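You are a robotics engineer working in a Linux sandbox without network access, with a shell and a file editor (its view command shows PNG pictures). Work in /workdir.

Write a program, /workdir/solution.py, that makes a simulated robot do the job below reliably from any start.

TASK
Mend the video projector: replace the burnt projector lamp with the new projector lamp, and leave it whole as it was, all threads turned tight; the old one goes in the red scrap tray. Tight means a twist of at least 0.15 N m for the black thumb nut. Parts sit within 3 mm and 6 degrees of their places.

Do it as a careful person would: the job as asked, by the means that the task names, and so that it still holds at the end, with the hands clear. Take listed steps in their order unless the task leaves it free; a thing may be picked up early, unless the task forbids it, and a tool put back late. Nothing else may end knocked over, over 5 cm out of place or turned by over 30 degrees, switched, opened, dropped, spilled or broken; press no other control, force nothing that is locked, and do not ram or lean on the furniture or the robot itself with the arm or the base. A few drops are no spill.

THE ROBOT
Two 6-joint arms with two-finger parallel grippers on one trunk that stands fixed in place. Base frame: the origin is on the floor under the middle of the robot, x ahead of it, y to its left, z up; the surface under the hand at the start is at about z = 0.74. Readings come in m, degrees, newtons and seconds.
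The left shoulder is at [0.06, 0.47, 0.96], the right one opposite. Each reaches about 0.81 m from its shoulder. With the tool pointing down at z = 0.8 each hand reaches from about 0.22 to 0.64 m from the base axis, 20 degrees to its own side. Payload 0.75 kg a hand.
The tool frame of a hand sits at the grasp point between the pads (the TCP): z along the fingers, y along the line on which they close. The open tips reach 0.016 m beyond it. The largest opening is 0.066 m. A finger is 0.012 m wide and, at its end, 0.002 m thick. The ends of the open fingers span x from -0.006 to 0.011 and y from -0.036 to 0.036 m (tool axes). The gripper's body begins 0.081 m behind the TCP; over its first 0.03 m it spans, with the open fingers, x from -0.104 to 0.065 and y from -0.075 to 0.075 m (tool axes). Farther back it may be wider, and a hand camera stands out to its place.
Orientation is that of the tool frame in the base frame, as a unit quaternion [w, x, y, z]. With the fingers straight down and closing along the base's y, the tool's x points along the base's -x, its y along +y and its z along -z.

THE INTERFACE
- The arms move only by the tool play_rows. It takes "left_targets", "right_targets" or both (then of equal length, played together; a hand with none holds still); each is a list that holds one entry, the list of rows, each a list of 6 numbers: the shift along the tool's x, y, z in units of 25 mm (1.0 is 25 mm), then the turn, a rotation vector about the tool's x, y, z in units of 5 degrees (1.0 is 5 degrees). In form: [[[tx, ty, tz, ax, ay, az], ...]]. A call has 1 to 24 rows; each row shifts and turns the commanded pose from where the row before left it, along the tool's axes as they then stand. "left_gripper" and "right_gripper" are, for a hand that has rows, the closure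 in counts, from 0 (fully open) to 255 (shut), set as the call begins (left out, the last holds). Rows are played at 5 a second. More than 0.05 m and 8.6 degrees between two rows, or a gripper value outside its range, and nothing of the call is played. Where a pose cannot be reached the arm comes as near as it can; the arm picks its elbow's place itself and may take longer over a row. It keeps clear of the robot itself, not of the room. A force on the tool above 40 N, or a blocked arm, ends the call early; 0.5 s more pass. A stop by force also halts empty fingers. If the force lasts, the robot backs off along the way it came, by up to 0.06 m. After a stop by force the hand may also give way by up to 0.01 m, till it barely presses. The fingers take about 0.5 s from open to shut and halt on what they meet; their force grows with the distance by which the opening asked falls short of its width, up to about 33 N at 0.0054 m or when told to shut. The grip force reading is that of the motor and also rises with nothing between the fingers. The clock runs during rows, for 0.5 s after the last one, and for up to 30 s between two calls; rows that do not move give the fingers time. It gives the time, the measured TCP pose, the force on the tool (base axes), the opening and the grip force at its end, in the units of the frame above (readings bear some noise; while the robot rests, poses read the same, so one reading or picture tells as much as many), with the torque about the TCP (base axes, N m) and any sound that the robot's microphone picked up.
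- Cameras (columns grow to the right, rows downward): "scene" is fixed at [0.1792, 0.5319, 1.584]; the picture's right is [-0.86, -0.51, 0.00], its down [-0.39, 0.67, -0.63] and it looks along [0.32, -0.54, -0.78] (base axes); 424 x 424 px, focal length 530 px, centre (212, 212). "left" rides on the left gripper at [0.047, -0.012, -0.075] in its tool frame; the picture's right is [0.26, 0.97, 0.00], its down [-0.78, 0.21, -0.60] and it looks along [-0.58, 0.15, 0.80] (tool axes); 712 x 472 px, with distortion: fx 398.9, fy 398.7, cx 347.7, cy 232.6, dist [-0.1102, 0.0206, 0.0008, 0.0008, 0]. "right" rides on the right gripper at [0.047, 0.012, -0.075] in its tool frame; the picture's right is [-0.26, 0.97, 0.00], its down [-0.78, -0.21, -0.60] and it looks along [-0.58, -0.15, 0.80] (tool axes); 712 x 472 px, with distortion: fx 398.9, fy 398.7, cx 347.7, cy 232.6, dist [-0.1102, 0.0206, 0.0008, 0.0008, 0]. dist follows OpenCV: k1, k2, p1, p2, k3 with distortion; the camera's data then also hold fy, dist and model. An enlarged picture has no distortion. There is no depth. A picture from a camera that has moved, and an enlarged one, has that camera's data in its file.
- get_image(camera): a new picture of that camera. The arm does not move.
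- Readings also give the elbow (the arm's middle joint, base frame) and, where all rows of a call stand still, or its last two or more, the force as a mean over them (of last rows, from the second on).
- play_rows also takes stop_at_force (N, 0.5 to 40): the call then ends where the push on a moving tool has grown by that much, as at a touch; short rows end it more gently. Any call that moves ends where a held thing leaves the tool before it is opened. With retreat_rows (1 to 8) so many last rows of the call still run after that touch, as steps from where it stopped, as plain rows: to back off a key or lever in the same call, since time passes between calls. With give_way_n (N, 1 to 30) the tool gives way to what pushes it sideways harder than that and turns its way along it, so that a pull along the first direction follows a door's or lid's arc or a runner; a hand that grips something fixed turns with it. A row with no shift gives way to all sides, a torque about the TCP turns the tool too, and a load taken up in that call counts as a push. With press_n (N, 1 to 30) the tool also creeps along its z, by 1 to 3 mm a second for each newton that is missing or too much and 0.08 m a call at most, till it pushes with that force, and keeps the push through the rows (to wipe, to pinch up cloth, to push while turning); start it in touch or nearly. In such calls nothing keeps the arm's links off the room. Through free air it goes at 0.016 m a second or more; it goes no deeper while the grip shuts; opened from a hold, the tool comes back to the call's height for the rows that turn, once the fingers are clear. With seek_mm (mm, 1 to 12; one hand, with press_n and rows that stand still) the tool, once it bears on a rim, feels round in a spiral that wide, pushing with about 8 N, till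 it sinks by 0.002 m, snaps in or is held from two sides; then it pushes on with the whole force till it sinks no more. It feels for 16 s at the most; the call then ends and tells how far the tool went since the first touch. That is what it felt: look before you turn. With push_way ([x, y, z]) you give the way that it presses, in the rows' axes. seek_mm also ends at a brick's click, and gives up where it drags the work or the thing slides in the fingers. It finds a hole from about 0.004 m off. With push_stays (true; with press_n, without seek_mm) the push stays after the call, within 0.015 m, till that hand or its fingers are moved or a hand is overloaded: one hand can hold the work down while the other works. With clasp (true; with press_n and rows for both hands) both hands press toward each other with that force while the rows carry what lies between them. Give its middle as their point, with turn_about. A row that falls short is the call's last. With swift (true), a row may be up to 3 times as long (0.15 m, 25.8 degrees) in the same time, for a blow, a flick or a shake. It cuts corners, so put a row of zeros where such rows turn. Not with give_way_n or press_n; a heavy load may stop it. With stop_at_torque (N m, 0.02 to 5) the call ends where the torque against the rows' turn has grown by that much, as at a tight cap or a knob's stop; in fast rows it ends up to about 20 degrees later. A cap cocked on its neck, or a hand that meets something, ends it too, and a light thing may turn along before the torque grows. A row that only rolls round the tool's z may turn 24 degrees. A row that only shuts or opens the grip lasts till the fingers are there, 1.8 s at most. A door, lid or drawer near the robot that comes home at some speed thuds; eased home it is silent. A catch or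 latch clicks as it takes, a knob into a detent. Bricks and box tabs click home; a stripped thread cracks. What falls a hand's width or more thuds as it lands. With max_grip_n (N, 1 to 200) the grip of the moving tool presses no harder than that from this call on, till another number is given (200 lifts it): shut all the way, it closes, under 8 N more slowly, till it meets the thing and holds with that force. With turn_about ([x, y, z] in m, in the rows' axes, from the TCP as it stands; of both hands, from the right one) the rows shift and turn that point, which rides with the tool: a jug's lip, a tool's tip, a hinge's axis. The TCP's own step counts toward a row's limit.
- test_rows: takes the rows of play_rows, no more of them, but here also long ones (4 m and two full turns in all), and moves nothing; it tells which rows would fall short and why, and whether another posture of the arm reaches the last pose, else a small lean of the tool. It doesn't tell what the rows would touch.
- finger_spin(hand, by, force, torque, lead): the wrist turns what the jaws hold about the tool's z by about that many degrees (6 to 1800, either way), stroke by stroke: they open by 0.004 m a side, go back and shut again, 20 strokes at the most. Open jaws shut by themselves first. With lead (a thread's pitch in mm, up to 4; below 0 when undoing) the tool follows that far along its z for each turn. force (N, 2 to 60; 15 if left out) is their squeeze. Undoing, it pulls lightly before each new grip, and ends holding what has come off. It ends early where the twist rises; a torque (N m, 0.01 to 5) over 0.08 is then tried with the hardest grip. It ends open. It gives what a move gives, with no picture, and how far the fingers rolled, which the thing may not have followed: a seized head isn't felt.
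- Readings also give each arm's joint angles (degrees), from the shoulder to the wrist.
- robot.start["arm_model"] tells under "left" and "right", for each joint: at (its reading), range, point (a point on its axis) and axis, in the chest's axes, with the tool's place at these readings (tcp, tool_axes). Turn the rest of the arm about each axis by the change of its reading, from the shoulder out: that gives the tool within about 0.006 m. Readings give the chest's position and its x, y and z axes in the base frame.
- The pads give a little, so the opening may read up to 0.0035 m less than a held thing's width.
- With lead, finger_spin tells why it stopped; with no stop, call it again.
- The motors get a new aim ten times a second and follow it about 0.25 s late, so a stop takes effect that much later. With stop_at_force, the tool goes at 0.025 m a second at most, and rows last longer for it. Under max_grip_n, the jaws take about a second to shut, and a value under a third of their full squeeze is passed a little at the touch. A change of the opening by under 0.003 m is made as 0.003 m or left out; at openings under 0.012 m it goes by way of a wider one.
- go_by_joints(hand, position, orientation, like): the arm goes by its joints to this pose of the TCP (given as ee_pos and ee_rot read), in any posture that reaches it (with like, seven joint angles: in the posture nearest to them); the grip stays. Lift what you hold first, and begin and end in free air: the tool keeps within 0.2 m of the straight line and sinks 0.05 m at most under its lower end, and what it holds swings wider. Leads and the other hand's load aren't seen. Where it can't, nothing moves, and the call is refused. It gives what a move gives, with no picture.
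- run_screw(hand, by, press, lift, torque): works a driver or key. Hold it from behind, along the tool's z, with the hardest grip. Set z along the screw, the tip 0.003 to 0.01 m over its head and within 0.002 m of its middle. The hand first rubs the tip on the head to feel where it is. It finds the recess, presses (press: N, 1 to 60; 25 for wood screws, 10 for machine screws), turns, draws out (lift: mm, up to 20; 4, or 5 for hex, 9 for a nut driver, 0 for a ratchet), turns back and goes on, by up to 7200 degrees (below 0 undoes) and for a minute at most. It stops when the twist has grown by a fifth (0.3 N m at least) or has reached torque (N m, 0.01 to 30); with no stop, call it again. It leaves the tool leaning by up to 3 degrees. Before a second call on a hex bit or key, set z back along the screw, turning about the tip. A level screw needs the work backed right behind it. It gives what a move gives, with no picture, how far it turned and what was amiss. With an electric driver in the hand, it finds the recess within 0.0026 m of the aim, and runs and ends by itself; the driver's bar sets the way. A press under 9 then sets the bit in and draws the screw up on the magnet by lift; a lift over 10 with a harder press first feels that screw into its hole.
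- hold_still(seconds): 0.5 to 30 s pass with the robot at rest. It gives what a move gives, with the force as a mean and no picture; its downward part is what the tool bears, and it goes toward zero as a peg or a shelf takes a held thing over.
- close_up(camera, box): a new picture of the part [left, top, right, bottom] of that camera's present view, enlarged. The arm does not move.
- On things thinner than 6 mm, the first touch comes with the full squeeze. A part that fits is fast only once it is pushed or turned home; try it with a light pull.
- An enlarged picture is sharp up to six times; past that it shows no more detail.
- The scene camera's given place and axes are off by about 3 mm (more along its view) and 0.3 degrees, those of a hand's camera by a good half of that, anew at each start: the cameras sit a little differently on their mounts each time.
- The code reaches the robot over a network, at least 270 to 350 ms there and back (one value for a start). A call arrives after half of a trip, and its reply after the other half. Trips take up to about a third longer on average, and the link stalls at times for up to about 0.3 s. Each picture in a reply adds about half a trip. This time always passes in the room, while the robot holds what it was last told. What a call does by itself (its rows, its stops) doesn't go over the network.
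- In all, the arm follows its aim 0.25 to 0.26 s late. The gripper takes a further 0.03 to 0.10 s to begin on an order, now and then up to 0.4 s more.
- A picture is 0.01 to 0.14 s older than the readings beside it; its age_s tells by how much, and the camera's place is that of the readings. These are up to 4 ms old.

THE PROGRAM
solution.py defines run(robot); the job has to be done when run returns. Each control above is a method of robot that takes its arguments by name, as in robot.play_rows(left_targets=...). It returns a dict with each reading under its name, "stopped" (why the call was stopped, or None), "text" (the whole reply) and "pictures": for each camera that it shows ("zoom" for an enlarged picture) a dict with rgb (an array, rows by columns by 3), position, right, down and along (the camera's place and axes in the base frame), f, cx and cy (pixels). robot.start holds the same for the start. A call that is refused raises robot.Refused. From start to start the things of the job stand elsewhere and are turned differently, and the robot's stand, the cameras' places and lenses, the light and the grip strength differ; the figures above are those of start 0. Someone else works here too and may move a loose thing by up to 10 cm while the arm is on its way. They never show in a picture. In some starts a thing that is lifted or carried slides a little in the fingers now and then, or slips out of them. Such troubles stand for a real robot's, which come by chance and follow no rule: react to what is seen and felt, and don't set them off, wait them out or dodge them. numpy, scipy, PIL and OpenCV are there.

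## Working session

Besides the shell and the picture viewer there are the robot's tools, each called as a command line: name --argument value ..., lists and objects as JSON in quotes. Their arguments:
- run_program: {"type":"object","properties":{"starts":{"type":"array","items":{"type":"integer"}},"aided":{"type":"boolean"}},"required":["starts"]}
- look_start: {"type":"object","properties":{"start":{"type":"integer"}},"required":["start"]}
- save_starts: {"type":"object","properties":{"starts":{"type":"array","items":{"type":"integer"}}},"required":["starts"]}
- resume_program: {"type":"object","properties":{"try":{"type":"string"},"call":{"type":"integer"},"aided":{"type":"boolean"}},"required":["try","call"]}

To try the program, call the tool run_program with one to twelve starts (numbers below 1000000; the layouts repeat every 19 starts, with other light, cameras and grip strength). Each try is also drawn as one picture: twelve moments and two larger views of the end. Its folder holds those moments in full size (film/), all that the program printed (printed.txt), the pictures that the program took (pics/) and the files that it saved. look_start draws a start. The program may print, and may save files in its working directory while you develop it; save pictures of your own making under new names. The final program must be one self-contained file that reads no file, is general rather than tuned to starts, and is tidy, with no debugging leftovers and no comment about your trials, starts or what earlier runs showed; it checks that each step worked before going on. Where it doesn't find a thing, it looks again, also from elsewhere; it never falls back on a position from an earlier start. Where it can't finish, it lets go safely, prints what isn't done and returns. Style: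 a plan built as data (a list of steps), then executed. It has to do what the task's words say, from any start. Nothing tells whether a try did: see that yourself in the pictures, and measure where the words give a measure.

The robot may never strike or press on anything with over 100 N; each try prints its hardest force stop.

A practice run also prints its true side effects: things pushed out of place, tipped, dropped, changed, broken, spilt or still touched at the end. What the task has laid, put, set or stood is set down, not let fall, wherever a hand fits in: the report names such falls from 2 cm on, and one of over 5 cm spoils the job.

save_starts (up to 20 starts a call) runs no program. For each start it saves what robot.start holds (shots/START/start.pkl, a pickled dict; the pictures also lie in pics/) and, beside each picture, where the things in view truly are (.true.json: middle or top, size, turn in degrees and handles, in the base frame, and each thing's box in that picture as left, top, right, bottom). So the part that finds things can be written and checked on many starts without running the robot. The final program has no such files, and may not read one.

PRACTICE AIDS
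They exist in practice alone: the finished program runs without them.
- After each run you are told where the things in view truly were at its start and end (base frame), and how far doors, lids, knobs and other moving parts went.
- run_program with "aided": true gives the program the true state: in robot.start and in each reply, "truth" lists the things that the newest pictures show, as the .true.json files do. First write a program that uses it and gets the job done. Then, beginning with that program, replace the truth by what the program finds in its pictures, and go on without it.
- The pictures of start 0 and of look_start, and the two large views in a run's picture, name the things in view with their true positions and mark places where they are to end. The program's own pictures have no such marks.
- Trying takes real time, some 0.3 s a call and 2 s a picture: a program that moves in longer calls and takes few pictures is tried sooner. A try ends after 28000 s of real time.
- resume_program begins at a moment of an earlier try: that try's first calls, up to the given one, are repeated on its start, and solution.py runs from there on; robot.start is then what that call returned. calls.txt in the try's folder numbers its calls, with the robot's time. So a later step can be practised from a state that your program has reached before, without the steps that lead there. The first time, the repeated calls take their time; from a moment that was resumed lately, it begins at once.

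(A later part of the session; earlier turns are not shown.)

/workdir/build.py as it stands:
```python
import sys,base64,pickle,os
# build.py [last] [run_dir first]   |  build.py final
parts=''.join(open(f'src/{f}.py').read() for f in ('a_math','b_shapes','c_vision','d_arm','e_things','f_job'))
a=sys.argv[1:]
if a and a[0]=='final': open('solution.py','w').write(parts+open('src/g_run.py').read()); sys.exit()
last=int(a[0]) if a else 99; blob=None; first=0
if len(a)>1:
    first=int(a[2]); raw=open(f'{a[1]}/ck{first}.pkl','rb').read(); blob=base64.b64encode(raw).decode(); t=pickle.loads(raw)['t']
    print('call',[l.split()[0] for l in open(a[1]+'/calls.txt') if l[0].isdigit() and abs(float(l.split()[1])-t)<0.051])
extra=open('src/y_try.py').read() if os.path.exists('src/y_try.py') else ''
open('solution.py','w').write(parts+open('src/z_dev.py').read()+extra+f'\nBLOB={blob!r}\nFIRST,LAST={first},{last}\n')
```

```bash
cd /workdir && python3 build.py && wc -l src/*.py solution.py && cat src/f_job.py
```

```text
    76 src/a_math.py
   123 src/b_shapes.py
   167 src/c_vision.py
   265 src/d_arm.py
    79 src/e_things.py
   488 src/f_job.py
    10 src/g_run.py
    89 src/z_dev.py
  1290 solution.py
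  2587 total


# ---------------------------------------------------------------- the job

class Job:
    def __init__(self, robot):
        self.robot, self.state = robot, dict(robot.start)
        self.arms = [Arm(self, "right"), Arm(self, "left")]
        self.things = make_things()
        self.projector, self.cover, self.tray = (self.things[name] for name in ("projector", "cover", "tray"))
        self.board = self.picture = None

    def call(self, name, **arguments):
        reply = getattr(self.robot, name)(**arguments)
        self.state.update(reply)
        return reply

    # ------------------------------------------------------------ seeing

    def shoot(self, camera):
        self.picture = self.call("get_image", camera=camera)["pictures"][camera]
        for arm in self.arms:
            if arm.side == camera and not arm.calibrated and arm.get("grip_width") > WIDEST - 3 * MM:
                arm.calibrate(self.picture)

    def view(self, arm, thing):
        """The last picture, with all that may hide a thing in it."""
        view = View(self.picture, arm.at() @ arm.mount)
        view.solids = [(arm.at(), finger) for finger in fingers(arm.get("grip_width"))]
        for other in self.things.values():
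            if other is not thing and other.local is not None:
                view.solids += [(other.at(), solid) for solid in other.shape.solids]
        return view

    def sight(self, arm, thing, roam=0.0):
        """Find a standing thing in the last picture. Its height and level tell the hand's error, the rest its place."""
        hand, expected, view = arm.at(), thing.at(), self.view(arm, thing)
        pivot = pose(hand[:3, 3])
        way = 0.45 if arm.sighted is None else min(0.45, np.linalg.norm(gap(arm.sighted, hand) * LEVER ** 2))
        tilt = 0.02 if arm.load or thing.round else 0.3 + way if arm.aligned else 5
        upright, sure = (1 + 10 * way, tilt, tilt), 24 if len(thing.shape.red) else 40
        near = view.find(thing.shape, expected, pivot, (3 + 40 * way, 3 + 40 * way, *upright, 1 + 20 * way), 16, 0)
        far = view.find(thing.shape, expected, pivot, (50, 50, *upright, 30), 80, 180 if roam else 9, roam)
        seen, share, count = far if far[2] >= sure and merit(far) > 1.15 * merit(near) else near
        fix = pivot @ twist(np.r_[0, 0, 0, np.cross(seen[:3, 2], Z)]) @ inverse(pivot)
        too_low = expected[2, 3] - (fix @ seen)[2, 3]
        if share < 0.65 or count < (sure if roam else 12) or abs(too_low) > 12 * MM:
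            return False
        fix = up(too_low) @ fix
        if not roam and not arm.aligned and self.projector in (thing, thing.base):
            fix, arm.aligned = expected @ inverse(seen), True
        arm.believe(fix @ hand)
        arm.sighted = None if roam else arm.at()
        seen = pose((fix @ seen)[:3, 3]) @ turn("z", yaw_of(fix @ seen))
        if thing.base is None:
            thing.local = seen
        else:
            thing.base.local = seen @ inverse(thing.local)
        return True

    def sight_load(self, arm, first=False):
        """Find in the last picture how the held thing sits in the fingers, or later whether it has slid."""
        thing, view = arm.load, self.view(arm, arm.load)
        shape, pivot = thing.shape if first else thing.shape.marks, arm.at() @ up(10 * MM)
        stayed = view.fit(shape, thing.at(), thing.at(), pivot, (0.01,) * 6)
        slid = view.find(shape, thing.at(), pivot, (4, 0.3, 4, 0.7, 0.3 if thing.round else 3, 1), 44, 0)
        if slid[1] > 0.6 and slid[2] > 15 and (first or merit(slid) > 1.15 * merit(stayed)):
            thing.put(arm, slid[0])

    def offset(self, arm, thing):
        """How a thing in the projector stands off its place in the last picture; None if it isn't there."""
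        T, spread = thing.at(), (0.5, 0.5, 4, 0.1, 0.1, 1) if thing.round else (2, 2, 3, 1, 1, 3)
        seen, share, count = self.view(arm, thing).find(thing.shape.marks, T, T, spread, 24, 0)
        return untwist(inverse(T) @ seen) if share > 0.6 and count > 15 else None

    def landmark(self, thing):
        """What to look at for a thing's place."""
        if self.projector not in (thing, thing.base):
            return thing
        return self.cover if self.cover.base is self.projector else self.projector

    def search(self, arm, thing):
        """Look for a thing from several places above where it was thought to be; a loose one may have fallen."""
        last, outward = thing.local, pose(arm.points[0] * [1, 1, 0]) @ arm.outward(thing.at())
        loose = thing.base is None and thing.grip is not None
        levels = {BOARD, CASE_TOP, CASE_TOP + 21 * MM * (self.cover.base is self.projector)} if loose else {last[2, 3]}
        for back, swing in ((0.08, 0), (0.1, 18), (0.1, -18), (0.18, 0), (0.0, 0)):
            distance = np.clip(arm.distance(thing.at()) - back, 0.24, 0.48)
            self.travel(arm, outward @ turn("z", swing) @ pose((distance, 0, 1.0)) @ DOWN)
            self.shoot(arm.side)
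            for level in sorted(levels, key=lambda level: abs(level - last[2, 3])):
                thing.local = up(level - last[2, 3]) @ last
                if self.sight(arm, thing, roam=0.13):
                    return
            thing.local = last
        raise Trouble(f"the {thing.name} is not to be seen")

    def mislay(self, thing):
        """Take a thing to lie on whatever is under it."""
        T, level = thing.at(), BOARD
        for other, top in ((self.projector, 0), (self.cover, 21 * MM)):
            if other is not thing and other.depth([(*T[:2, 3], BOARD)]) > 0:
                level = max(level, other.at()[2, 3] + top)
        thing.put(None, pose((*T[:2, 3], level)) @ turn("z", yaw_of(T)))

    def over_seat(self, thing, T):
        return np.linalg.norm(gap(self.projector.at() @ thing.seat, T)[:2]) < 5 * MM

    # ------------------------------------------------------------ planning

    def facing(self, arm, thing, T):
        """A round thing's pose turned away from the shoulder; any other as it is."""
        return pose(T[:3, 3]) @ arm.outward(T) if thing.round else T

    def crowding(self, thing, points):
        """How far some points go into the other things that stand about, in mm; negative where they keep clear."""
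        return max(other.depth(points) for other in self.things.values() if other is not thing and other.base not in self.arms)

    def cramped(self, arm, thing, grip, place):
        """By how many mm the hand lacks room at a thing outside its seat."""
        if self.over_seat(thing, place):
            return 0
        hand = apply(self.facing(arm, thing, place) @ grip, underside(passing(thing.span(grip))))
        return max(self.crowding(thing, hand) + 7, 0)

    def reaches(self, arm, thing, grip, place, ease=0):
        """Whether an arm can hold a thing at a place and above it."""
        T = self.facing(arm, thing, place) @ grip
        stages = ((max(HOVER, thing.entry + 10 * MM), 2), (max(CLEAR_HEIGHT - place[2, 3], 0), 20), (0, 0.1))
        return all(arm.strain(up(lift) @ T) <= slack + ease for lift, slack in stages)

    def carries_to(self, arm, place):
        return self.reaches(arm, arm.load, inverse(arm.load.local), place, 12)

    def choose_grip(self, thing, places, most=MOST_LEAN, squeeze=0):
        """The hand and the grip, leaning as little as may be, that serve at all the places; None if there is none."""
        options = []
        for arm, flip, lean in product(self.arms, range(0, 360, 45 if thing.round else 90), range(-most, most + 1, 3)):
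            distance = max(arm.distance(place) for place in places)
            grip = up(abs(lean) * 0.08 * MM) @ thing.grip @ turn("z", flip) @ up(10 * MM) @ turn("y", lean) @ up(-10 * MM)
            if distance < 0.72 and thing.span(grip) < WIDEST - 20 * MM:
                lack = max(self.cramped(arm, thing, grip, place) for place in places)
                roll = max(abs(arm.roll_for(self.facing(arm, thing, place) @ grip)) for place in places)
                if lack <= squeeze and roll < WRIST_LIMIT:
                    options.append((abs(lean) + roll / 25 + 20 * distance + abs(flip % 180 > 0) * 18 + 5 * lack, arm, grip))
        for _, arm, grip in sorted(options, key=lambda option: option[0]):
            if all(self.reaches(arm, thing, grip, place) for place in places):
                return arm, grip
        return None

    def any_grip(self, thing):
        return self.choose_grip(thing, [thing.at()], squeeze=15)

    def free_spot(self, arm, usable=lambda T: True):
        """The usable place on the board for a hand's load that is clear of all things and nearest to its liking."""
        thing = arm.load
        x0, x1, y0, y1, _ = thing.boxes[0]
        ground = np.array(list(product(np.linspace(x0, x1, 7), np.linspace(y0, y1, 7), [0]))) * MM
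        spots = [(x, y) for x in range(-180, -59, 15) for y in range(-180, 301, 15)
                 if x + x0 > -215 and y + y0 > -260 and y + y1 < 360]
        for spot in sorted(spots, key=lambda spot: np.abs(np.subtract(spot, thing.spots[arm.side])) @ (3, 1)):
            T = self.board @ at_mm(*spot)
            if (self.crowding(thing, apply(T, ground)) < -14 and not self.cramped(arm, thing, inverse(thing.local), T)
                    and self.carries_to(arm, T) and usable(T)):
                return T
        raise Trouble(f"there is no room to lay the {thing.name} down")

    # ------------------------------------------------------------ moving

    def travel(self, arm, T):
        """Go to T over the top of all things, with the other arm out of the way."""
        for other in self.arms:
            if other is not arm and np.linalg.norm(other.goal()[:3, 3] - other.home[:3, 3]) > 0.04:
                self.go_over(other, other.home)
        self.go_over(arm, T)

    def go_over(self, arm, T):
        if np.linalg.norm(gap(arm.goal(), T)[[0, 1, 5]] * LEVER[[0, 1, 5]] ** 2) > 0.025:
            safe = CLEAR_HEIGHT + (arm.at()[2, 3] - arm.load.at()[2, 3] if arm.load else FINGERTIP)
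            arm.lift_to(safe - 3 * MM)
            if T[2, 3] < safe:
                arm.move(up(safe - T[2, 3]) @ T)
        arm.move(T, 0.025)
        self.check_load(arm)

    def gone(self, arm):
        return arm.load and arm.get("grip_width") < arm.load.width - 5 * MM

    def check_load(self, arm):
        if self.gone(arm):
            raise Trouble(f"the {arm.load.name} has left the fingers")

    def hover(self, arm, landmark, target):
        """Go to a pose, given as a function, that depends on a landmark, and look until the two agree."""
        for _ in range(5):
            self.travel(arm, target())
            self.shoot(arm.side)
            if not self.sight(arm, landmark):
                self.search(arm, landmark)
            elif np.linalg.norm(gap(arm.goal(), target()) * LEVER) < 12 * MM:
                return
        raise Trouble(f"the {landmark.name} can't be made out from above")

    def approach(self, thing, choose):
        """Bring an open hand over a thing, wherever it has got to; gives the hand and its grip."""
        for _ in range(6):
            choice, landmark, before = choose(), self.landmark(thing), thing.at()
            if choice is None:
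                raise Trouble(f"the {thing.name} is out of reach")
            arm, grip = choice
            thing.width = thing.span(grip)
            self.travel(arm, up(HOVER) @ self.facing(arm, thing, before) @ grip)
            self.shoot(arm.side)
            if not self.sight(arm, landmark):
                self.search(arm, landmark)
            elif np.linalg.norm(gap(before, thing.at())[:3]) < 10 * MM:
                return arm, grip
        raise Trouble(f"the {thing.name} can't be made out from above")

    def look_again(self, arm, thing):
        """Make sure, from just above it, that a thing has stayed where it was."""
        before = thing.at()
        self.shoot(arm.side)
        if not self.sight(arm, self.landmark(thing)) or np.linalg.norm(gap(before, thing.at())[:3]) > 8 * MM:
            raise Trouble(f"the {thing.name} isn't where it was")

    def straddle(self, arm, thing, T):
        """Lower the fingers on either side of a thing."""
        arm.settle(up(LOW) @ T, 3 * MM, Z * 10 * MM)
        if arm.sink(T, Z * 10 * MM) > 3.5 * MM:
            raise Trouble(f"the fingers don't get down at the {thing.name}")

    def rise(self, arm):
        arm.lift_to(arm.at()[2, 3] + HOVER - 3 * MM)
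        arm.fingers(0, 2)

    def pick(self, thing, choose):
        arm, grip = self.approach(thing, choose)
        arm.move(up(LOW + 3 * MM) @ self.facing(arm, thing, thing.at()) @ grip, 0.008, thing.closure)
        self.look_again(arm, thing)
        T = self.facing(arm, thing, thing.at())
        self.straddle(arm, thing, T @ grip)
        arm.fingers(255, 6, max_grip_n=HARDEST)
        if not -5 * MM < arm.get("grip_width") - thing.width < 3 * MM:
            self.mislay(thing)
            raise Trouble(f"the fingers have missed the {thing.name}")
        lift = 10 * MM + thing.entry * self.over_seat(thing, T)
        off = untwist(inverse(arm.at()) @ T @ grip) * [1, 0, 1, 0, 1, 0]
        arm.load, thing.base, thing.local = thing, arm, twist(off) @ inverse(grip)
        arm.lift_to(arm.at()[2, 3] + lift)
        self.check_load(arm)
        self.shoot(arm.side)
        self.sight_load(arm, first=True)

    def holding(self, arm, T):
        """The hand's pose that brings its load to T."""
        return self.facing(arm, arm.load, T) @ inverse(arm.load.local)

    def let_go(self, arm, base, T):
        """Open the hand, lift it and look at what it has left."""
        thing, arm.load = arm.load, None
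        arm.fingers(thing.closure)
        thing.put(base, T)
        self.rise(arm)
        self.shoot(arm.side)
        if not self.sight(arm, self.landmark(thing)):
            self.search(arm, self.landmark(thing))

    def set_down(self, arm, T, rim=0.0):
        """Set the load down on a level surface, over a rim of some height."""
        thing = arm.load
        self.travel(arm, up(rim + 25 * MM) @ self.holding(arm, T))
        self.shoot(arm.side)
        self.sight_load(arm)
        arm.settle(up(rim + 20 * MM) @ self.holding(arm, T), 4 * MM)
        height = arm.sink(self.holding(arm, T), beyond=10 * MM)
        self.check_load(arm)
        if height > 9 * MM:
            raise Trouble(f"something is under the {thing.name}")
        self.let_go(arm, None, T)

    def insert(self, arm):
        """Lower the load into its place in the projector, trying again round about where it catches."""
        thing, landmark = arm.load, self.landmark(self.projector)
        poise = max(thing.entry + 9 * MM, 40 * MM - thing.perch[2, 3])

        def target(height):
            return up(height) @ self.holding(arm, self.projector.at() @ thing.perch)

        self.hover(arm, landmark, lambda: target(CLEAR_HEIGHT - CASE_TOP - thing.perch[2, 3]))
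        self.sight_load(arm)
        for attempt in range(12):
            arm.settle(target(poise), 2.5 * MM)
            self.check_load(arm)
            self.shoot(arm.side)
            self.sight_load(arm)
            self.sight(arm, landmark)
            shift = pose(turn("z", 137.5 * attempt)[:3, 0] * 0.7 * MM * np.sqrt(max(attempt - 1, 0)))
            point = apply(thing.local, Z * (STUD_TOP * MM - thing.entry) * (thing is self.cover))
            arm.settle(shift @ target(thing.entry + 7 * MM), 0.7 * MM, point)
            height = arm.sink(shift @ target(0), point, thing.entry, 4 * MM)
            self.check_load(arm)
            if height < (1.5 if thing.round else 4) * MM:
                return self.let_go(arm, self.projector, self.projector.at() @ thing.perch)
            arm.lift_to(target(poise - 4 * MM)[2, 3])
        raise Trouble(f"the {thing.name} doesn't go into its place")

    def bring(self, thing, goal):
        """Take a thing in a grip that serves at its goal too, by way of the board if one hand can't well do both."""
        best = self.choose_grip(thing, [goal])
        most = max(12, round(tilt_of(best[1])) + 3) if best else MOST_LEAN
        for _ in range(3):
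            if thing.base not in self.arms:
                self.pick(thing, lambda: self.choose_grip(thing, [thing.at(), goal], most) or self.any_grip(thing))
            arm = thing.base
            if self.carries_to(arm, goal):
                return arm
            self.set_down(arm, self.free_spot(arm, lambda T: self.choose_grip(thing, [T, goal], most)))
        raise Trouble(f"no hand gets the {thing.name} to its place")

    # ------------------------------------------------------------ threads

    def take_nut(self, arm, nut, grip, wound):
        """Put the fingers round a nut on its stud, with the wrist wound up to an angle; gives the nut's rise."""
        def target():
            T = self.facing(arm, nut, nut.at()) @ grip
            return T @ turn("z", np.degrees(untwist(inverse(T) @ arm.goal())[5]))

        arm.move(up(LOW + 2 * MM) @ target(), 0.008, nut.closure)
        arm.lift_to(target()[2, 3] + LOW / 2)
        arm.roll(wound)
        self.look_again(arm, nut)
        off = self.offset(arm, nut)
        if off is not None:
            nut.local = up(off[2]) @ nut.local
        elif nut.local[2, 3] > nut.perch[2, 3] - 0.5 * MM:
            self.mislay(nut)
            raise Trouble(f"the {nut.name} has come off its stud")
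        self.straddle(arm, nut, target())
        return nut.local[2, 3] - nut.seat[2, 3]

    def stroke(self, arm, nut, end, force):
        """Hold a nut and turn the wrist to an angle; gives the rise that this makes."""
        start = arm.wrist()
        arm.roll(end, 5, closure=255, max_grip_n=force)
        more = (start - end) / 360 * PITCH * (arm.get("grip_width") > nut.width - 5 * MM)
        nut.local = up(np.clip(nut.local[2, 3] - nut.seat[2, 3] + more, 0, THREAD)) @ nut.seat
        return more

    # ------------------------------------------------------------ steps

    def survey(self):
        right, left = self.arms
        for arm in self.arms:
            arm.move(arm.home, closure=0)
        self.shoot("scene")
        guess = pose((0.46, -0.03, CASE_TOP))
        whole = Shape([PROJECTOR.edges, COVER.edges], solids=COVER.solids)
        view = View(self.picture, camera_of(self.picture))
        T, share, _ = view.find(whole, guess, guess, (100, 100, 1, 0.3, 0.3, 30), 40, 36, 0.2)
        self.projector.put(None, pose((*T[:2, 3], CASE_TOP)) @ turn("z", yaw_of(T)) if share > 0.35 else guess)
        for name in ("old lamp", "bar", "cover", "right nut", "left nut"):
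            self.things[name].base, self.things[name].local = self.projector, self.things[name].seat
        if share <= 0.35:
            self.search(right, self.cover)
        self.board = up(BOARD - CASE_TOP) @ self.projector.at()
        for arm, thing, place in ((left, self.things["new lamp"], at_mm(30, 280)), (right, self.tray, at_mm(40, -190))):
            thing.put(None, self.board @ place)
            self.search(arm, thing)

    def undo(self, nut):
        if nut.base is not self.projector:
            return
        arm, grip = self.approach(nut, lambda: self.any_grip(nut))
        undone = nut.local[2, 3] - nut.seat[2, 3]
        for _ in range(14):
            rise = self.take_nut(arm, nut, grip, WRIST_LIMIT)
            if rise < THREAD - 1.5 * MM:
                undone = min(undone, rise + 0.7 * MM)
            undone += self.stroke(arm, nut, -WRIST_LIMIT, HARDEST)
            arm.fingers(nut.closure, 2)
            if undone > THREAD + 0.9 * MM:
                return self.rise(arm)
        raise Trouble(f"the {nut.name} doesn't come loose")

    def lay_aside(self, thing):
        if thing.base not in self.arms:
            self.pick(thing, lambda: self.any_grip(thing))
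        self.set_down(thing.base, self.free_spot(thing.base))

    def scrap(self, thing):
        def goal():
            square = (yaw_of(self.tray.at()) - yaw_of(self.board) + 45) % 90 - 45
            return pose(self.tray.at()[:3, 3] + Z * 4 * MM, (self.board @ turn("z", square))[:3, :3])

        arm = self.bring(thing, goal())
        self.hover(arm, self.tray, lambda: up(CLEAR_HEIGHT - BOARD) @ self.holding(arm, goal()))
        self.set_down(arm, goal(), rim=24 * MM)
        if not self.sight(arm, self.tray):
            self.search(arm, self.tray)
        if np.abs(apply(inverse(self.tray.at()), thing.at()[:3, 3])[:2]).max() > 30 * MM:
            raise Trouble(f"the {thing.name} isn't in the tray")

    def fit(self, thing):
        arm = self.bring(thing, self.projector.at() @ thing.perch)
        self.insert(arm)
        if thing is self.cover:
            self.sight(arm, self.projector)
        off = self.offset(arm, thing)
        if off is None:
            self.mislay(thing)
            raise Trouble(f"the {thing.name} hasn't stayed in its place")
        if np.abs(off[:3]).max() > 3 * MM:
            thing.local = thing.local @ twist(off)
            raise Trouble(f"the {thing.name} doesn't sit right")

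    def tighten(self, nut):
        """Screw a nut down until the fingers, which hold it lightly, slip on it."""
        if nut.base is not self.projector:
            self.fit(nut)
        arm, grip = self.approach(nut, lambda: self.any_grip(nut))
        running = []
        for _ in range(14):
            down = self.take_nut(arm, nut, grip, -WRIST_LIMIT) < 1.6 * MM
            for end in (0, WRIST_LIMIT) if down else (WRIST_LIMIT,):
                self.stroke(arm, nut, end, SLIPPING)
                torque = arm.twist() - min(np.median(running or [np.inf]), 0.8 * TIGHT)
                if down and torque > 1.25 * TIGHT:
                    print(f"The {nut.name} is tight at {torque:.2f} N m.")
                    arm.fingers(nut.closure, 2)
                    return self.rise(arm)
            running += [] if down else [arm.twist()]
            arm.fingers(nut.closure, 2)
        raise Trouble(f"the {nut.name} doesn't get tight")

    def withdraw(self):
        for arm in self.arms:
            self.go_over(arm, arm.home)

    # ------------------------------------------------------------ mishaps

    def back_off(self):
        """Note what has left the fingers, and free the empty hands."""
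        for arm in self.arms:
            if self.gone(arm):
                thing, arm.load = arm.load, None
                if self.over_seat(thing, thing.at()):
                    thing.base, thing.local = self.projector, thing.perch
                else:
                    self.mislay(thing)
            if not arm.load and arm.get("grip_width") < WIDEST - 3 * MM:
                arm.fingers(closure(passing(arm.get("grip_width"))))
                self.rise(arm)

    def attempt(self, action, *arguments, tries=4):
        """Do something, and again after a mishap; tells whether it got done."""
        for count in range(tries):
            try:
                if count:
                    self.back_off()
                action(*arguments)
                return True
            except (Trouble, self.robot.Refused) as trouble:
                print(f"Trouble: {trouble}.")
        return False

    def give_up(self):
        self.attempt(self.back_off, tries=1)
        for arm in self.arms:
            if arm.load:
                self.attempt(self.lay_aside, arm.load, tries=2)
        self.attempt(self.withdraw, tries=2)


PLAN = [
    ("survey",),
    ("undo", "right nut"), ("lay_aside", "right nut"),
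    ("undo", "left nut"), ("lay_aside", "left nut"),
    ("lay_aside", "cover"),
    ("lay_aside", "bar"),
    ("scrap", "old lamp"),
    ("fit", "new lamp"),
    ("fit", "bar"),
    ("fit", "cover"),
    ("fit", "right nut"), ("tighten", "right nut"),
    ("fit", "left nut"), ("tighten", "left nut"),
    ("withdraw",),
]
```

```bash
cd /workdir && cat src/d_arm.py src/e_things.py src/g_run.py src/z_dev.py
```

```text
# ---------------------------------------------------------------- arms

JOINTS = [0, 1, 3, 4, 5, 6]
FRICTION = np.radians([0.2, 0.55, 0.35, 0.1, 0.1, 0.3])
WEIGHTLESS = np.array([1, 0, 0, 0, 0, 1], bool)
LEVER = np.array([1, 1, 1, 0.3, 0.3, 0.3])
STRAIGHT = np.radians(30)
WRIST_LIMIT = 163
TOUCH = 5
TCP = np.zeros(3)


class Arm:
    """One arm. Its poses are true ones: the readings, put right by what its camera has shown.

    The joints rest short of their aim, so each aim leads the wanted angle by the joint's friction
    and by what the readings have shown to be missing.
    """

    def __init__(self, bot, side):
        self.bot, self.side = bot, side
        start = bot.robot.start
        model = start["arm_model"][side]
        chest = pose(start["chest position"], nearest_rotation(start["chest axes"]))
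        self.zero = np.radians(model["at"])[JOINTS]
        self.limits = np.radians(model["range"])[JOINTS]
        self.points = apply(chest, model["point"])[JOINTS]
        self.axes = unit(np.array(model["axis"]) @ chest[:3, :3].T)[JOINTS]
        self.tool = chest @ pose(model["tcp"], nearest_rotation(model["tool_axes"]))
        self.roll_sign = np.sign(self.axes[5] @ self.tool[:3, 2])
        self.sent, self.q = self.reading(), self.joints()
        self.home = pose((0.33, np.sign(self.points[0][1]) * 0.42, 1.02)) @ DOWN
        self.error, self.lead, self.sense = np.zeros((3, 6))
        self.sighted, self.aligned, self.load = None, False, None
        self.mount, self.calibrated = inverse(self.reading()) @ camera_of(start["pictures"][side]), False
        self.calibrate(start["pictures"][side])

    def calibrate(self, picture):
        """Find the camera's true place on the hand from how it sees the open fingers."""
        shape, view = jaws(self.get("grip_width"), np.sign(self.mount[1, 3])), View(picture, self.mount)
        seen, share, _ = view.find(shape, np.eye(4), self.mount, (3, 3, 5, 0.2, 0.2, 0.2), 36, 0)
        if share > 0.6:
            self.mount, self.calibrated = inverse(seen) @ self.mount, True

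    # ------------------------------------------------------------ kinematics

    def forward(self, q):
        """Tool pose as read, and its Jacobian."""
        T, axes, points = np.eye(4), [], []
        for axis, point, angle in zip(self.axes, self.points, q - self.zero):
            axes.append(T[:3, :3] @ axis)
            points.append(apply(T, point))
            R = cv2.Rodrigues(axis * angle)[0]
            T = T @ pose(point - R @ point, R)
        T = T @ self.tool
        return T, np.vstack([np.cross(axes, T[:3, 3] - np.array(points)).T, np.array(axes).T])

    def solve(self, T, q, straight=STRAIGHT):
        """Joint angles near q for the read pose T; the tool leans where the elbow would get too straight."""
        q, weights = q.copy(), LEVER ** 2.7
        for _ in range(50):
            now, J = self.forward(q)
            J, miss = J * weights[:, None], gap(now, T) * weights
            step = np.linalg.solve(J.T @ J + 1e-9 * np.eye(6), J.T @ miss)
            if q[2] + step[2] < straight:
                bend = max(straight - q[2], -0.3)
                step = np.insert(np.linalg.lstsq(np.delete(J, 2, 1), miss - J[:, 2] * bend, rcond=None)[0], 2, bend)
            q += step / max(1, np.abs(step).max() / 0.3)
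            if np.abs(step).max() < 1e-5:
                break
        return q

    def get(self, name):
        return self.bot.state[f"{self.side}_{name}"]

    def reading(self):
        return pose(self.get("ee_pos"), Rotation.from_quat(np.roll(self.get("ee_rot"), -1)).as_matrix())

    def joints(self):
        return self.solve(self.reading(), np.radians(self.get("joint angles"))[JOINTS], 0.1)

    def outward(self, T):
        """The turn from straight ahead to the direction in which a pose lies from the shoulder."""
        x, y = T[:2, 3] - self.points[0][:2]
        return turn("z", np.degrees(np.arctan2(y, x)))

    def distance(self, T):
        return np.linalg.norm(T[:2, 3] - self.points[0][:2])

    def corrected(self, T, way=1):
        """The true pose for a read one, or the other way round. The error swings with the arm."""
        return nudged(T, way * (self.error.reshape(2, 3) @ self.outward(T)[:3, :3].T).ravel())

    def believe(self, T):
        """Take T as the tool's true pose."""
        self.error = (gap(self.reading(), T).reshape(2, 3) @ self.outward(self.reading())[:3, :3]).ravel()

    def at(self):
        return self.corrected(self.reading())

    def goal(self):
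        return self.corrected(self.forward(self.q)[0])

    def joints_for(self, T, near):
        return self.solve(self.corrected(T, -1), near)

    def roll_for(self, T):
        return (yaw_of(self.outward(T)) - yaw_of(T) + 180) % 360 - 180

    def strain(self, T):
        """Degrees by which the pose T takes the joints past their comfortable range."""
        roll = self.roll_for(T)
        T = T @ turn("z", -roll)
        q = self.joints_for(T, self.joints_for(pose(T[:3, 3]) @ self.outward(T) @ DOWN, self.zero))
        miss = np.linalg.norm(gap(self.corrected(self.forward(q)[0]), T) * LEVER)
        room = np.degrees(np.minimum(q - self.limits[:, 0], self.limits[:, 1] - q)[:5].min())
        return max(38 - np.degrees(q[2]) + 0.6 * miss / MM, 8 - room, abs(roll) - WRIST_LIMIT + 8, 0)

    def wrist(self):
        """Roll of the wrist about the tool's z, in degrees."""
        return np.degrees(self.q[5]) * self.roll_sign

    def twist(self):
        """Torque with which the wrist turns clockwise, its own friction included."""
        return -np.dot(self.get("moment"), self.reading()[:3, 2])

    # ------------------------------------------------------------ motion

    def send(self, aims, closure=None, **options):
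        """Play commanded poses as rows; gives the reason of a stop, or None."""
        if closure is not None:
            options[f"{self.side}_gripper"] = int(closure)
        rows = []
        for aim in aims:
            step = untwist(inverse(self.sent) @ aim)
            limit = 23.95 if np.abs(step[:5]).max() < 1e-7 else 8.5
            count = int(max(np.linalg.norm(step[:3]) / 0.049, np.degrees(np.linalg.norm(step[3:])) / limit)) + 1
            for i in range(count):
                shift = twist(step * i / count)[:3, :3].T @ step[:3]
                rows.append(np.round(np.r_[shift / 0.025, np.degrees(step[3:]) / 5] / count, 6).tolist())
            self.sent = aim
        for first in range(0, len(rows), 24):
            reply = self.bot.call("play_rows", **{f"{self.side}_targets": [rows[first:first + 24]]}, **options)
            if "now the measured" in reply["text"]:
                self.sent = self.reading()
            if reply["stopped"]:
                self.q, self.sense = self.joints(), np.zeros(6)
                return reply["stopped"]
        return None

    def aim(self):
        return self.forward(self.q + self.lead + FRICTION * self.sense)[0]

    def route(self, T, step):
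        """Joint angles along a straight line to T, turning the way round that the wrist allows."""
        start = self.goal()
        shift = T[:3, 3] - start[:3, 3]
        short = (yaw_of(T) - yaw_of(start) + 180) % 360 - 180
        for swing in (short, short - 360 * np.sign(short)):
            rest = gap(start, turn("z", -swing) @ T)[3:]
            angle = np.hypot(swing, np.degrees(np.linalg.norm(rest)))
            count = int(np.ceil(max(np.linalg.norm(shift) / step, angle / 7, 1)))
            path = [self.q]
            for t in np.arange(1, count + 1) / count:
                R = (turn("z", swing * t) @ nudged(start, np.r_[0, 0, 0, rest * t]))[:3, :3]
                path.append(self.joints_for(pose(start[:3, 3] + shift * t, R), path[-1]))
            if abs(np.degrees(path[-1][5])) < WRIST_LIMIT + 14:
                break
        return path[1:]

    def move(self, T, step=0.03, closure=None):
        """Move through free air."""
        path, aims = self.route(T, step), []
        moving = np.ptp([self.q] + path, axis=0) > np.radians(0.3)
        self.lead = np.where(moving & WEIGHTLESS, 0, self.lead)
        for q in path:
            self.q, self.sense = q, np.where(moving, np.sign(q - self.q), self.sense)
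            aims.append(self.aim())
        stopped = self.send(aims + aims[-1:], closure)
        if stopped:
            raise Trouble(f"the {self.side} arm was {stopped}")

    def take_stock(self):
        """Go on from where the joints truly are, with the same aim."""
        q = self.joints()
        self.q, self.lead = q, np.clip(self.q + self.lead - q, -0.15, 0.15)

    def steer(self, T, point=None):
        """One step from where the tool truly is toward T. Given a point that rides with the tool, the wrist alone
        brings it over its place, and the heavy joints only see to the height."""
        self.take_stock()
        now, q = self.at(), self.q
        miss = gap(now, T)
        wanted = self.solve(nudged(self.reading(), miss if point is None else miss * np.eye(6)[2]), q, min(q[2], STRAIGHT))
        if point is not None:
            J = self.forward(q)[1]
            J[:3] += np.cross(J[3:].T, now[:3, :3] @ point).T
            wanted[3:] += np.linalg.solve(J[[0, 1, 5], 3:], np.r_[(apply(T, point) - apply(now, point))[:2], miss[5]])
        self.sense = np.where(np.abs(wanted - q) > np.radians(0.1), np.sign(wanted - q), self.sense)
        aims = []
        for t in np.linspace(0, 0.87, int(np.linalg.norm(miss[:3]) / (3 * MM)) + 2)[1:]:
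            self.q = q + t * (wanted - q)
            aims.append(self.aim())
        return self.send(aims + aims[-1:])

    def lift_to(self, height):
        """Go straight up to at least this height."""
        for _ in range(5):
            short = height - self.at()[2, 3]
            if short < 0:
                return
            self.take_stock()
            self.move(up(short + 6 * MM) @ self.at(), 0.01)
        raise Trouble(f"the {self.side} hand doesn't come up")

    def settle(self, T, within, point=TCP):
        """Move to T in free air, and correct until a point that rides with the tool is over its place."""
        if np.linalg.norm(gap(self.at(), T) * LEVER) > 12 * MM:
            self.move(T, 0.008)
        for attempt in range(8):
            miss, turned = apply(T, point) - apply(self.at(), point), np.degrees(gap(self.at(), T)[3:])
            aside, level = np.linalg.norm(miss[:2]), abs(miss[2]) < 3.5 * MM
            rough = attempt < 3 and (aside > 4 * MM or np.linalg.norm(turned[:2]) > 1.5)
            if level and not rough and aside < within and abs(turned[2]) < within / MM:
                return True
            if self.steer(up(-miss[2] * level) @ T, None if rough else point):
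                break
        return False

    def sink(self, T, point=TCP, guided=0.0, beyond=0.0):
        """Lower the tool step by step to T, or beyond, until it bears on something. A point is kept over its place
        while it is higher than where something guides it. Gives the height over T at which it came to rest."""
        limit, lead, height = np.inf, self.lead, np.inf
        for _ in range(30):
            before, height = height, self.at()[2, 3] - T[2, 3]
            push = self.get("force")[2] - limit
            rubbing = 5 * MM < height < min(guided, before - 0.7 * MM) and push < 1.5 * TOUCH
            if push > 0 and not rubbing:
                self.q, self.lead = self.joints(), lead
                break
            if height < 1.2 * MM - beyond:
                break
            self.take_stock()
            lead = lead if push > 0 else self.lead
            to_go = height - guided if height > guided - 3 * MM else height
            step = min(max(0.7 * to_go * (push < 0), 3.2 * MM), 16 * MM, height + beyond + 0.7 * MM)
            if self.steer(up(height - step) @ T, point) if height > guided else self.steer(up(-step) @ self.at()):
                self.lead = lead
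                break
            limit = min(limit, np.clip(self.get("force")[2], 1.5, 7) + TOUCH)
        return self.at()[2, 3] - T[2, 3]

    def roll(self, end, wait=1, **options):
        """Turn the wrist alone to an angle, after some still rows for the fingers."""
        self.sense = np.r_[np.zeros(5), self.sense[5]]
        start, degrees = self.aim(), end - self.wrist()
        turns = np.linspace(0, degrees, int(abs(degrees) / 23.9) + 2)[1:]
        self.q = self.q + np.r_[np.zeros(5), np.radians(degrees) * self.roll_sign]
        stopped = self.send([start] * wait + [start @ turn("z", angle) for angle in turns], **options)
        if stopped:
            raise Trouble(f"the {self.side} wrist was {stopped}")

    def fingers(self, closure, rows=4, **options):
        return self.send([self.aim()] * rows, closure, **options)


# ---------------------------------------------------------------- things

BOARD, CASE_TOP = 0.752, 0.830
CLEAR_HEIGHT = CASE_TOP + 56 * MM
FINGERTIP = 17 * MM
HOVER, LOW = 45 * MM, 16 * MM
PITCH, THREAD = 1 * MM, 6 * MM
TIGHT = 0.15
HARDEST, SLIPPING = 200, 25
MOST_LEAN = 21
WIDEST = 66 * MM


def at_mm(x, y, z=0):
    return pose(np.array([x, y, z]) * MM)


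def passing(width):
    """How far the fingers open to pass a thing of some width."""
    return np.clip(width + 13 * MM, 38 * MM, WIDEST)


def closure(opening):
    return 255 * (1 - opening / WIDEST)


class Thing:
    """A thing of the job. It rides on a base (another thing, a hand or None for the room).

    boxes: the room that it takes (x range, y range, top); grip: the tool's pose on it; handle: the x and y size of
    what the fingers take; seat: its place in the projector; perch: where it rests before it is screwed down;
    entry: the height over the perch from which it is guided; spots: where each hand likes to lay it aside.
    """

    def __init__(self, name, shape, boxes, grip=None, handle=(0, 0), seat=np.eye(4), entry=0, spots=None):
        self.name, self.shape, self.boxes, self.grip, self.seat, self.spots = name, shape, boxes, grip, seat, spots
        self.handle, self.entry, self.round = np.array(handle) * MM, entry * MM, shape.period == 0
        self.perch = up(THREAD * self.round) @ seat
        self.base, self.local, self.width = None, None, 0.0

    def span(self, grip):
        """The width between the fingers in a grip."""
        return self.handle[np.abs(grip[:2, 1]).argmax()]

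    @property
    def closure(self):
        return closure(passing(self.width))

    def at(self):
        return self.local if self.base is None else self.base.at() @ self.local

    def put(self, base, T):
        self.base, self.local = base, T if base is None else inverse(base.at()) @ T

    def depth(self, points):
        """How far the deepest of some points lies within it, in mm; negative where they keep clear."""
        x, y, z = apply(inverse(self.at()), points).T / MM
        return max(np.min([x - x0, x1 - x, y - y0, y1 - y, top - z], axis=0).max() for x0, x1, y0, y1, top in self.boxes)


def make_things():
    lamp = dict(boxes=[(-35, 35, -29, 29, 67)], grip=at_mm(-22.7, 0, 71) @ DOWN @ turn("z", 90), handle=(11.5, 31),
                seat=at_mm(0, 0, -52), entry=52, spots={"right": (-165, 0), "left": (-165, 100)})
    nut = dict(shape=NUT, boxes=[(-13, 13, -13, 13, 14)], grip=at_mm(0, 0, 20) @ DOWN, handle=(25, 25), entry=6,
               spots={"right": (-180, -165), "left": (-180, 165)})
    things = [
        Thing("projector", PROJECTOR, [(-95, 94, -84, 194, 0), (-111, -90, 110, 180, 0), (-4, 4, -60, 60, STUD_TOP)]),
        Thing("tray", TRAY, [(-62, 62, -62, 62, 28)]),
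        Thing("old lamp", OLD_LAMP, **lamp),
        Thing("new lamp", NEW_LAMP, **lamp),
        Thing("bar", BAR, [(-10, 10, -64, 64, 18)], at_mm(0, 0, 26) @ DOWN, handle=(13.8, 39.6),
              seat=at_mm(0, 0), entry=STUD_TOP, spots={"right": (-165, -30), "left": (-165, 30)}),
        Thing("cover", COVER, [(-48, 48, -72, 72, 21), (-28, 28, -6, 6, 36)], at_mm(0, 0, 40.5) @ DOWN, handle=(56, 12),
              seat=at_mm(0, 0), entry=STUD_TOP - 18, spots={"right": (-90, -180), "left": (-150, 285)}),
        Thing("right nut", seat=at_mm(0, -STUD, 21), **nut),
        Thing("left nut", seat=at_mm(0, STUD, 21), **nut)]
    return {thing.name: thing for thing in things}


def run(robot):
    job = Job(robot)
    for number, (action, *names) in enumerate(PLAN):
        if not job.attempt(getattr(job, action), *(job.things[name] for name in names)):
            job.give_up()
            print("Not done:", "; ".join(" ".join(step).replace("_", " ") for step in PLAN[number:]))
            return
    print("The lamp is replaced and the projector is whole again.")


# ================================================================ development harness
import pickle, base64, traceback, time
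np.set_printoptions(precision=1, suppress=True, linewidth=200, floatmode="fixed")
JOB = [None]
def log(*a):
    with open("log.txt", "a") as f: print(f"{JOB[0].state['time_s']:6.1f}", *a, file=f)
def d6(x): return f"{x[:3]*1e3}{np.degrees(x[3:])}"
def wrap(cls, name, before=None, after=None):
    f = getattr(cls, name)
    def g(s, *a, **k):
        b = before(s, *a, **k) if before else None
        r = f(s, *a, **k)
        if after: after(s, b, r, *a, **k)
        return r
    setattr(cls, name, g)
FITS = []; N = [0, 0]
wrap(View, "find", after=lambda s, b, r, shape, *a, **k: FITS.append((s, shape, r)))
def mark(tag):
    v, shape, r = max(FITS, key=lambda f: merit(f[2])); im = JOB[0].canvas
    for u in v.edges(shape, r[0])[1]: cv2.circle(im, (int(u[0]*16), int(u[1]*16)), 14, (0, 255, 0), -1, cv2.LINE_AA, 4)
    cv2.imwrite(f"v{N[0]:03d}.jpg", im, [cv2.IMWRITE_JPEG_QUALITY, 88])
    t = " ".join(f"{f[2][1]:.2f}/{f[2][2]}" for f in FITS); FITS.clear(); return f"v{N[0]:03d} {tag} {t}"
def shot(s, b, r, camera):
    pic = dict(s.picture); pic["rgb"] = cv2.imencode(".png", pic["rgb"])[1]
    pickle.dump(dict(pic=pic, camera=camera, snap=snap(s), state={k: v for k, v in s.state.items() if k not in ("pictures", "arm_model")}), open(f"v{N[0]:03d}.pkl", "wb"))
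wrap(Job, "shoot", after=shot)
def fresh(s, b, r, name, **k):
    if name == "get_image": N[0] += 1; s.canvas = r["pictures"][k["camera"]]["rgb"][:, :, ::-1].copy(); FITS.clear()
wrap(Job, "call", after=fresh)
wrap(Job, "sight", lambda s, arm, t, roam=0: (arm.error.copy(), t.at()), lambda s, b, r, arm, t, roam=0: log(mark(f"sight {arm.side[0]} {t.name}"), "OK" if r else "FAIL", "err", d6(arm.error), "moved", gap(b[1], t.at())[:2]*1e3, f"{np.degrees(gap(b[1], t.at())[5]):.1f}"))
wrap(Job, "sight_load", lambda s, arm, **k: arm.load.local, lambda s, b, r, arm, **k: log(mark(f"load {arm.load.name}"), "change", d6(gap(b, arm.load.local))))
wrap(Job, "offset", after=lambda s, b, r, arm, t: log(mark(f"stands {t.name}"), None if r is None else d6(r)))
def called(s, b, r, name, **k):
    N[1] += 1
    extra = [l for l in r["text"].split("\n") if "sound" in l.lower() or "short" in l.lower() or "heard" in l.lower()]
    if r.get("stopped") or extra or name == "finger_spin": log("  !!", name, r.get("stopped"), extra, r["text"][:300] if name == "finger_spin" else "")
wrap(Job, "call", after=called)
def traced(s, b, r, aims, closure=None, **k):
    import sys
    f, names = sys._getframe(2), []
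    while f and len(names) < 3:
        if f.f_code.co_name not in ("g", "follow"): names.append(f.f_code.co_name)
        f = f.f_back
    with open("trace.txt", "a") as o: print(f"{s.bot.state['time_s']:6.1f} {s.side[0]} {'<'.join(names)[:24]:24s} n{len(aims):2d} z{s.at()[2,3]*1e3:6.1f} off", d6(gap(s.goal(), s.at())), "aim-q", " ".join(f"{v:5.2f}" for v in np.degrees(s.q + s.lead + FRICTION * s.sense - s.joints())), "F", np.round(s.get("force")).astype(int), f"w{s.get('grip_width')*1e3:.1f} M{s.twist():.2f}", file=o)
    with open("trace.pkl", "ab") as o: pickle.dump(dict(t=s.bot.state["time_s"], side=s.side, who=names, n=len(aims), q=s.q, aim=s.q + s.lead + FRICTION * s.sense, at=s.joints(), F=s.get("force"), M=s.get("moment"), stop=r), o)
wrap(Arm, "send", after=traced)
wrap(Arm, "calibrate", lambda s, p: s.mount, lambda s, b, r, p: print("mount", s.side, s.calibrated, d6(gap(b, s.mount))) if not s.calibrated else None)
def pt(s, T, point=np.zeros(3)):
    e = gap(T, s.at()); e[:3] = apply(s.at(), point) - apply(T, point); return d6(e)
wrap(Arm, "settle", lambda s, *a, **k: N[1], lambda s, b, r, T, within, point=np.zeros(3): (N[1] > b) and log("  settle", r, N[1]-b, pt(s, T, point)))
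wrap(Arm, "sink", lambda s, *a, **k: N[1], lambda s, b, r, T, point=np.zeros(3), *a, **k: log("  sink", N[1]-b, pt(s, T, point), "F", s.get("force")))
wrap(Job, "stroke", lambda s, arm, *a, **k: arm.at(), lambda s, b, r, arm, nut, *a, **k: log("  stroke", f"{r*1e3:.2f} rise {(nut.local[2,3]-nut.seat[2,3])*1e3:.1f}", gap(b, arm.at())[:3]*1e3, "w", arm.get("grip_width"), f"M {arm.twist():.2f}"))
wrap(Job, "choose_grip", after=lambda s, b, r, t, *a, **k: log("  grip", t.name, r and (r[0].side, round(tilt_of(r[1])), round(yaw_of(r[1])))))
wrap(Job, "free_spot", after=lambda s, b, r, t, *a: log("  spot", t.load.name, (inverse(s.board) @ r)[:2, 3]*1e3))
def snap(job):
    ref = lambda o: None if o is None else getattr(o, "side", None) or o.name
    return dict(t=job.state["time_s"], n=N[0], board=job.board,
        arms={a.side: {k: (ref(v) if k == "load" else v) for k, v in a.__dict__.items() if k != "bot"} for a in job.arms},
        things={n: (ref(t.base), t.local, t.width) for n, t in job.things.items()})
def restore(robot, d):
    job = Job.__new__(Job); job.robot = robot; job.state = dict(robot.start); job.things = make_things(); job.arms = []
    job.projector, job.cover, job.tray = (job.things[n] for n in ("projector", "cover", "tray")); job.board = d["board"]; N[0] = d["n"]
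    for side, v in d["arms"].items():
        a = Arm.__new__(Arm); a.__dict__.update(v); a.bot = job; a.load = job.things.get(v["load"]); job.arms.append(a)
    names = {**job.things, **{a.side: a for a in job.arms}, None: None}
    for n, (b, T, w) in d["things"].items(): job.things[n].base, job.things[n].local, job.things[n].width = names[b], T, w
    return job
class Cap(Exception): pass
def capped(s, b, r, name, **k):
    if s.state["time_s"] > CAP[0]: raise Cap()
wrap(Job, "call", after=capped); CAP = [0]
_print = print
def print(*a, **k):
    _print(*a, **k)
    if not k and JOB[0]: log("PRINT", *a)
def run(robot):
    CAP[0] = 1750 if not BLOB else robot.start["time_s"] + SPAN
    job = JOB[0] = restore(robot, pickle.loads(base64.b64decode(BLOB))) if BLOB else Job(robot)
    try:
        for i, (action, *names) in list(enumerate(PLAN))[FIRST:LAST]:
            log("=====", i, action, names); pickle.dump(snap(job), open(f"ck{i}.pkl", "wb"))
            if not job.attempt(getattr(job, action), *(job.things[n] for n in names)):
                job.give_up(); print("Not done", i, action, names); return
    except Cap:
        return print("CAP")
    pickle.dump(snap(job), open(f"ck{LAST}.pkl", "wb")); log("DONE")
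SPAN = 900
```

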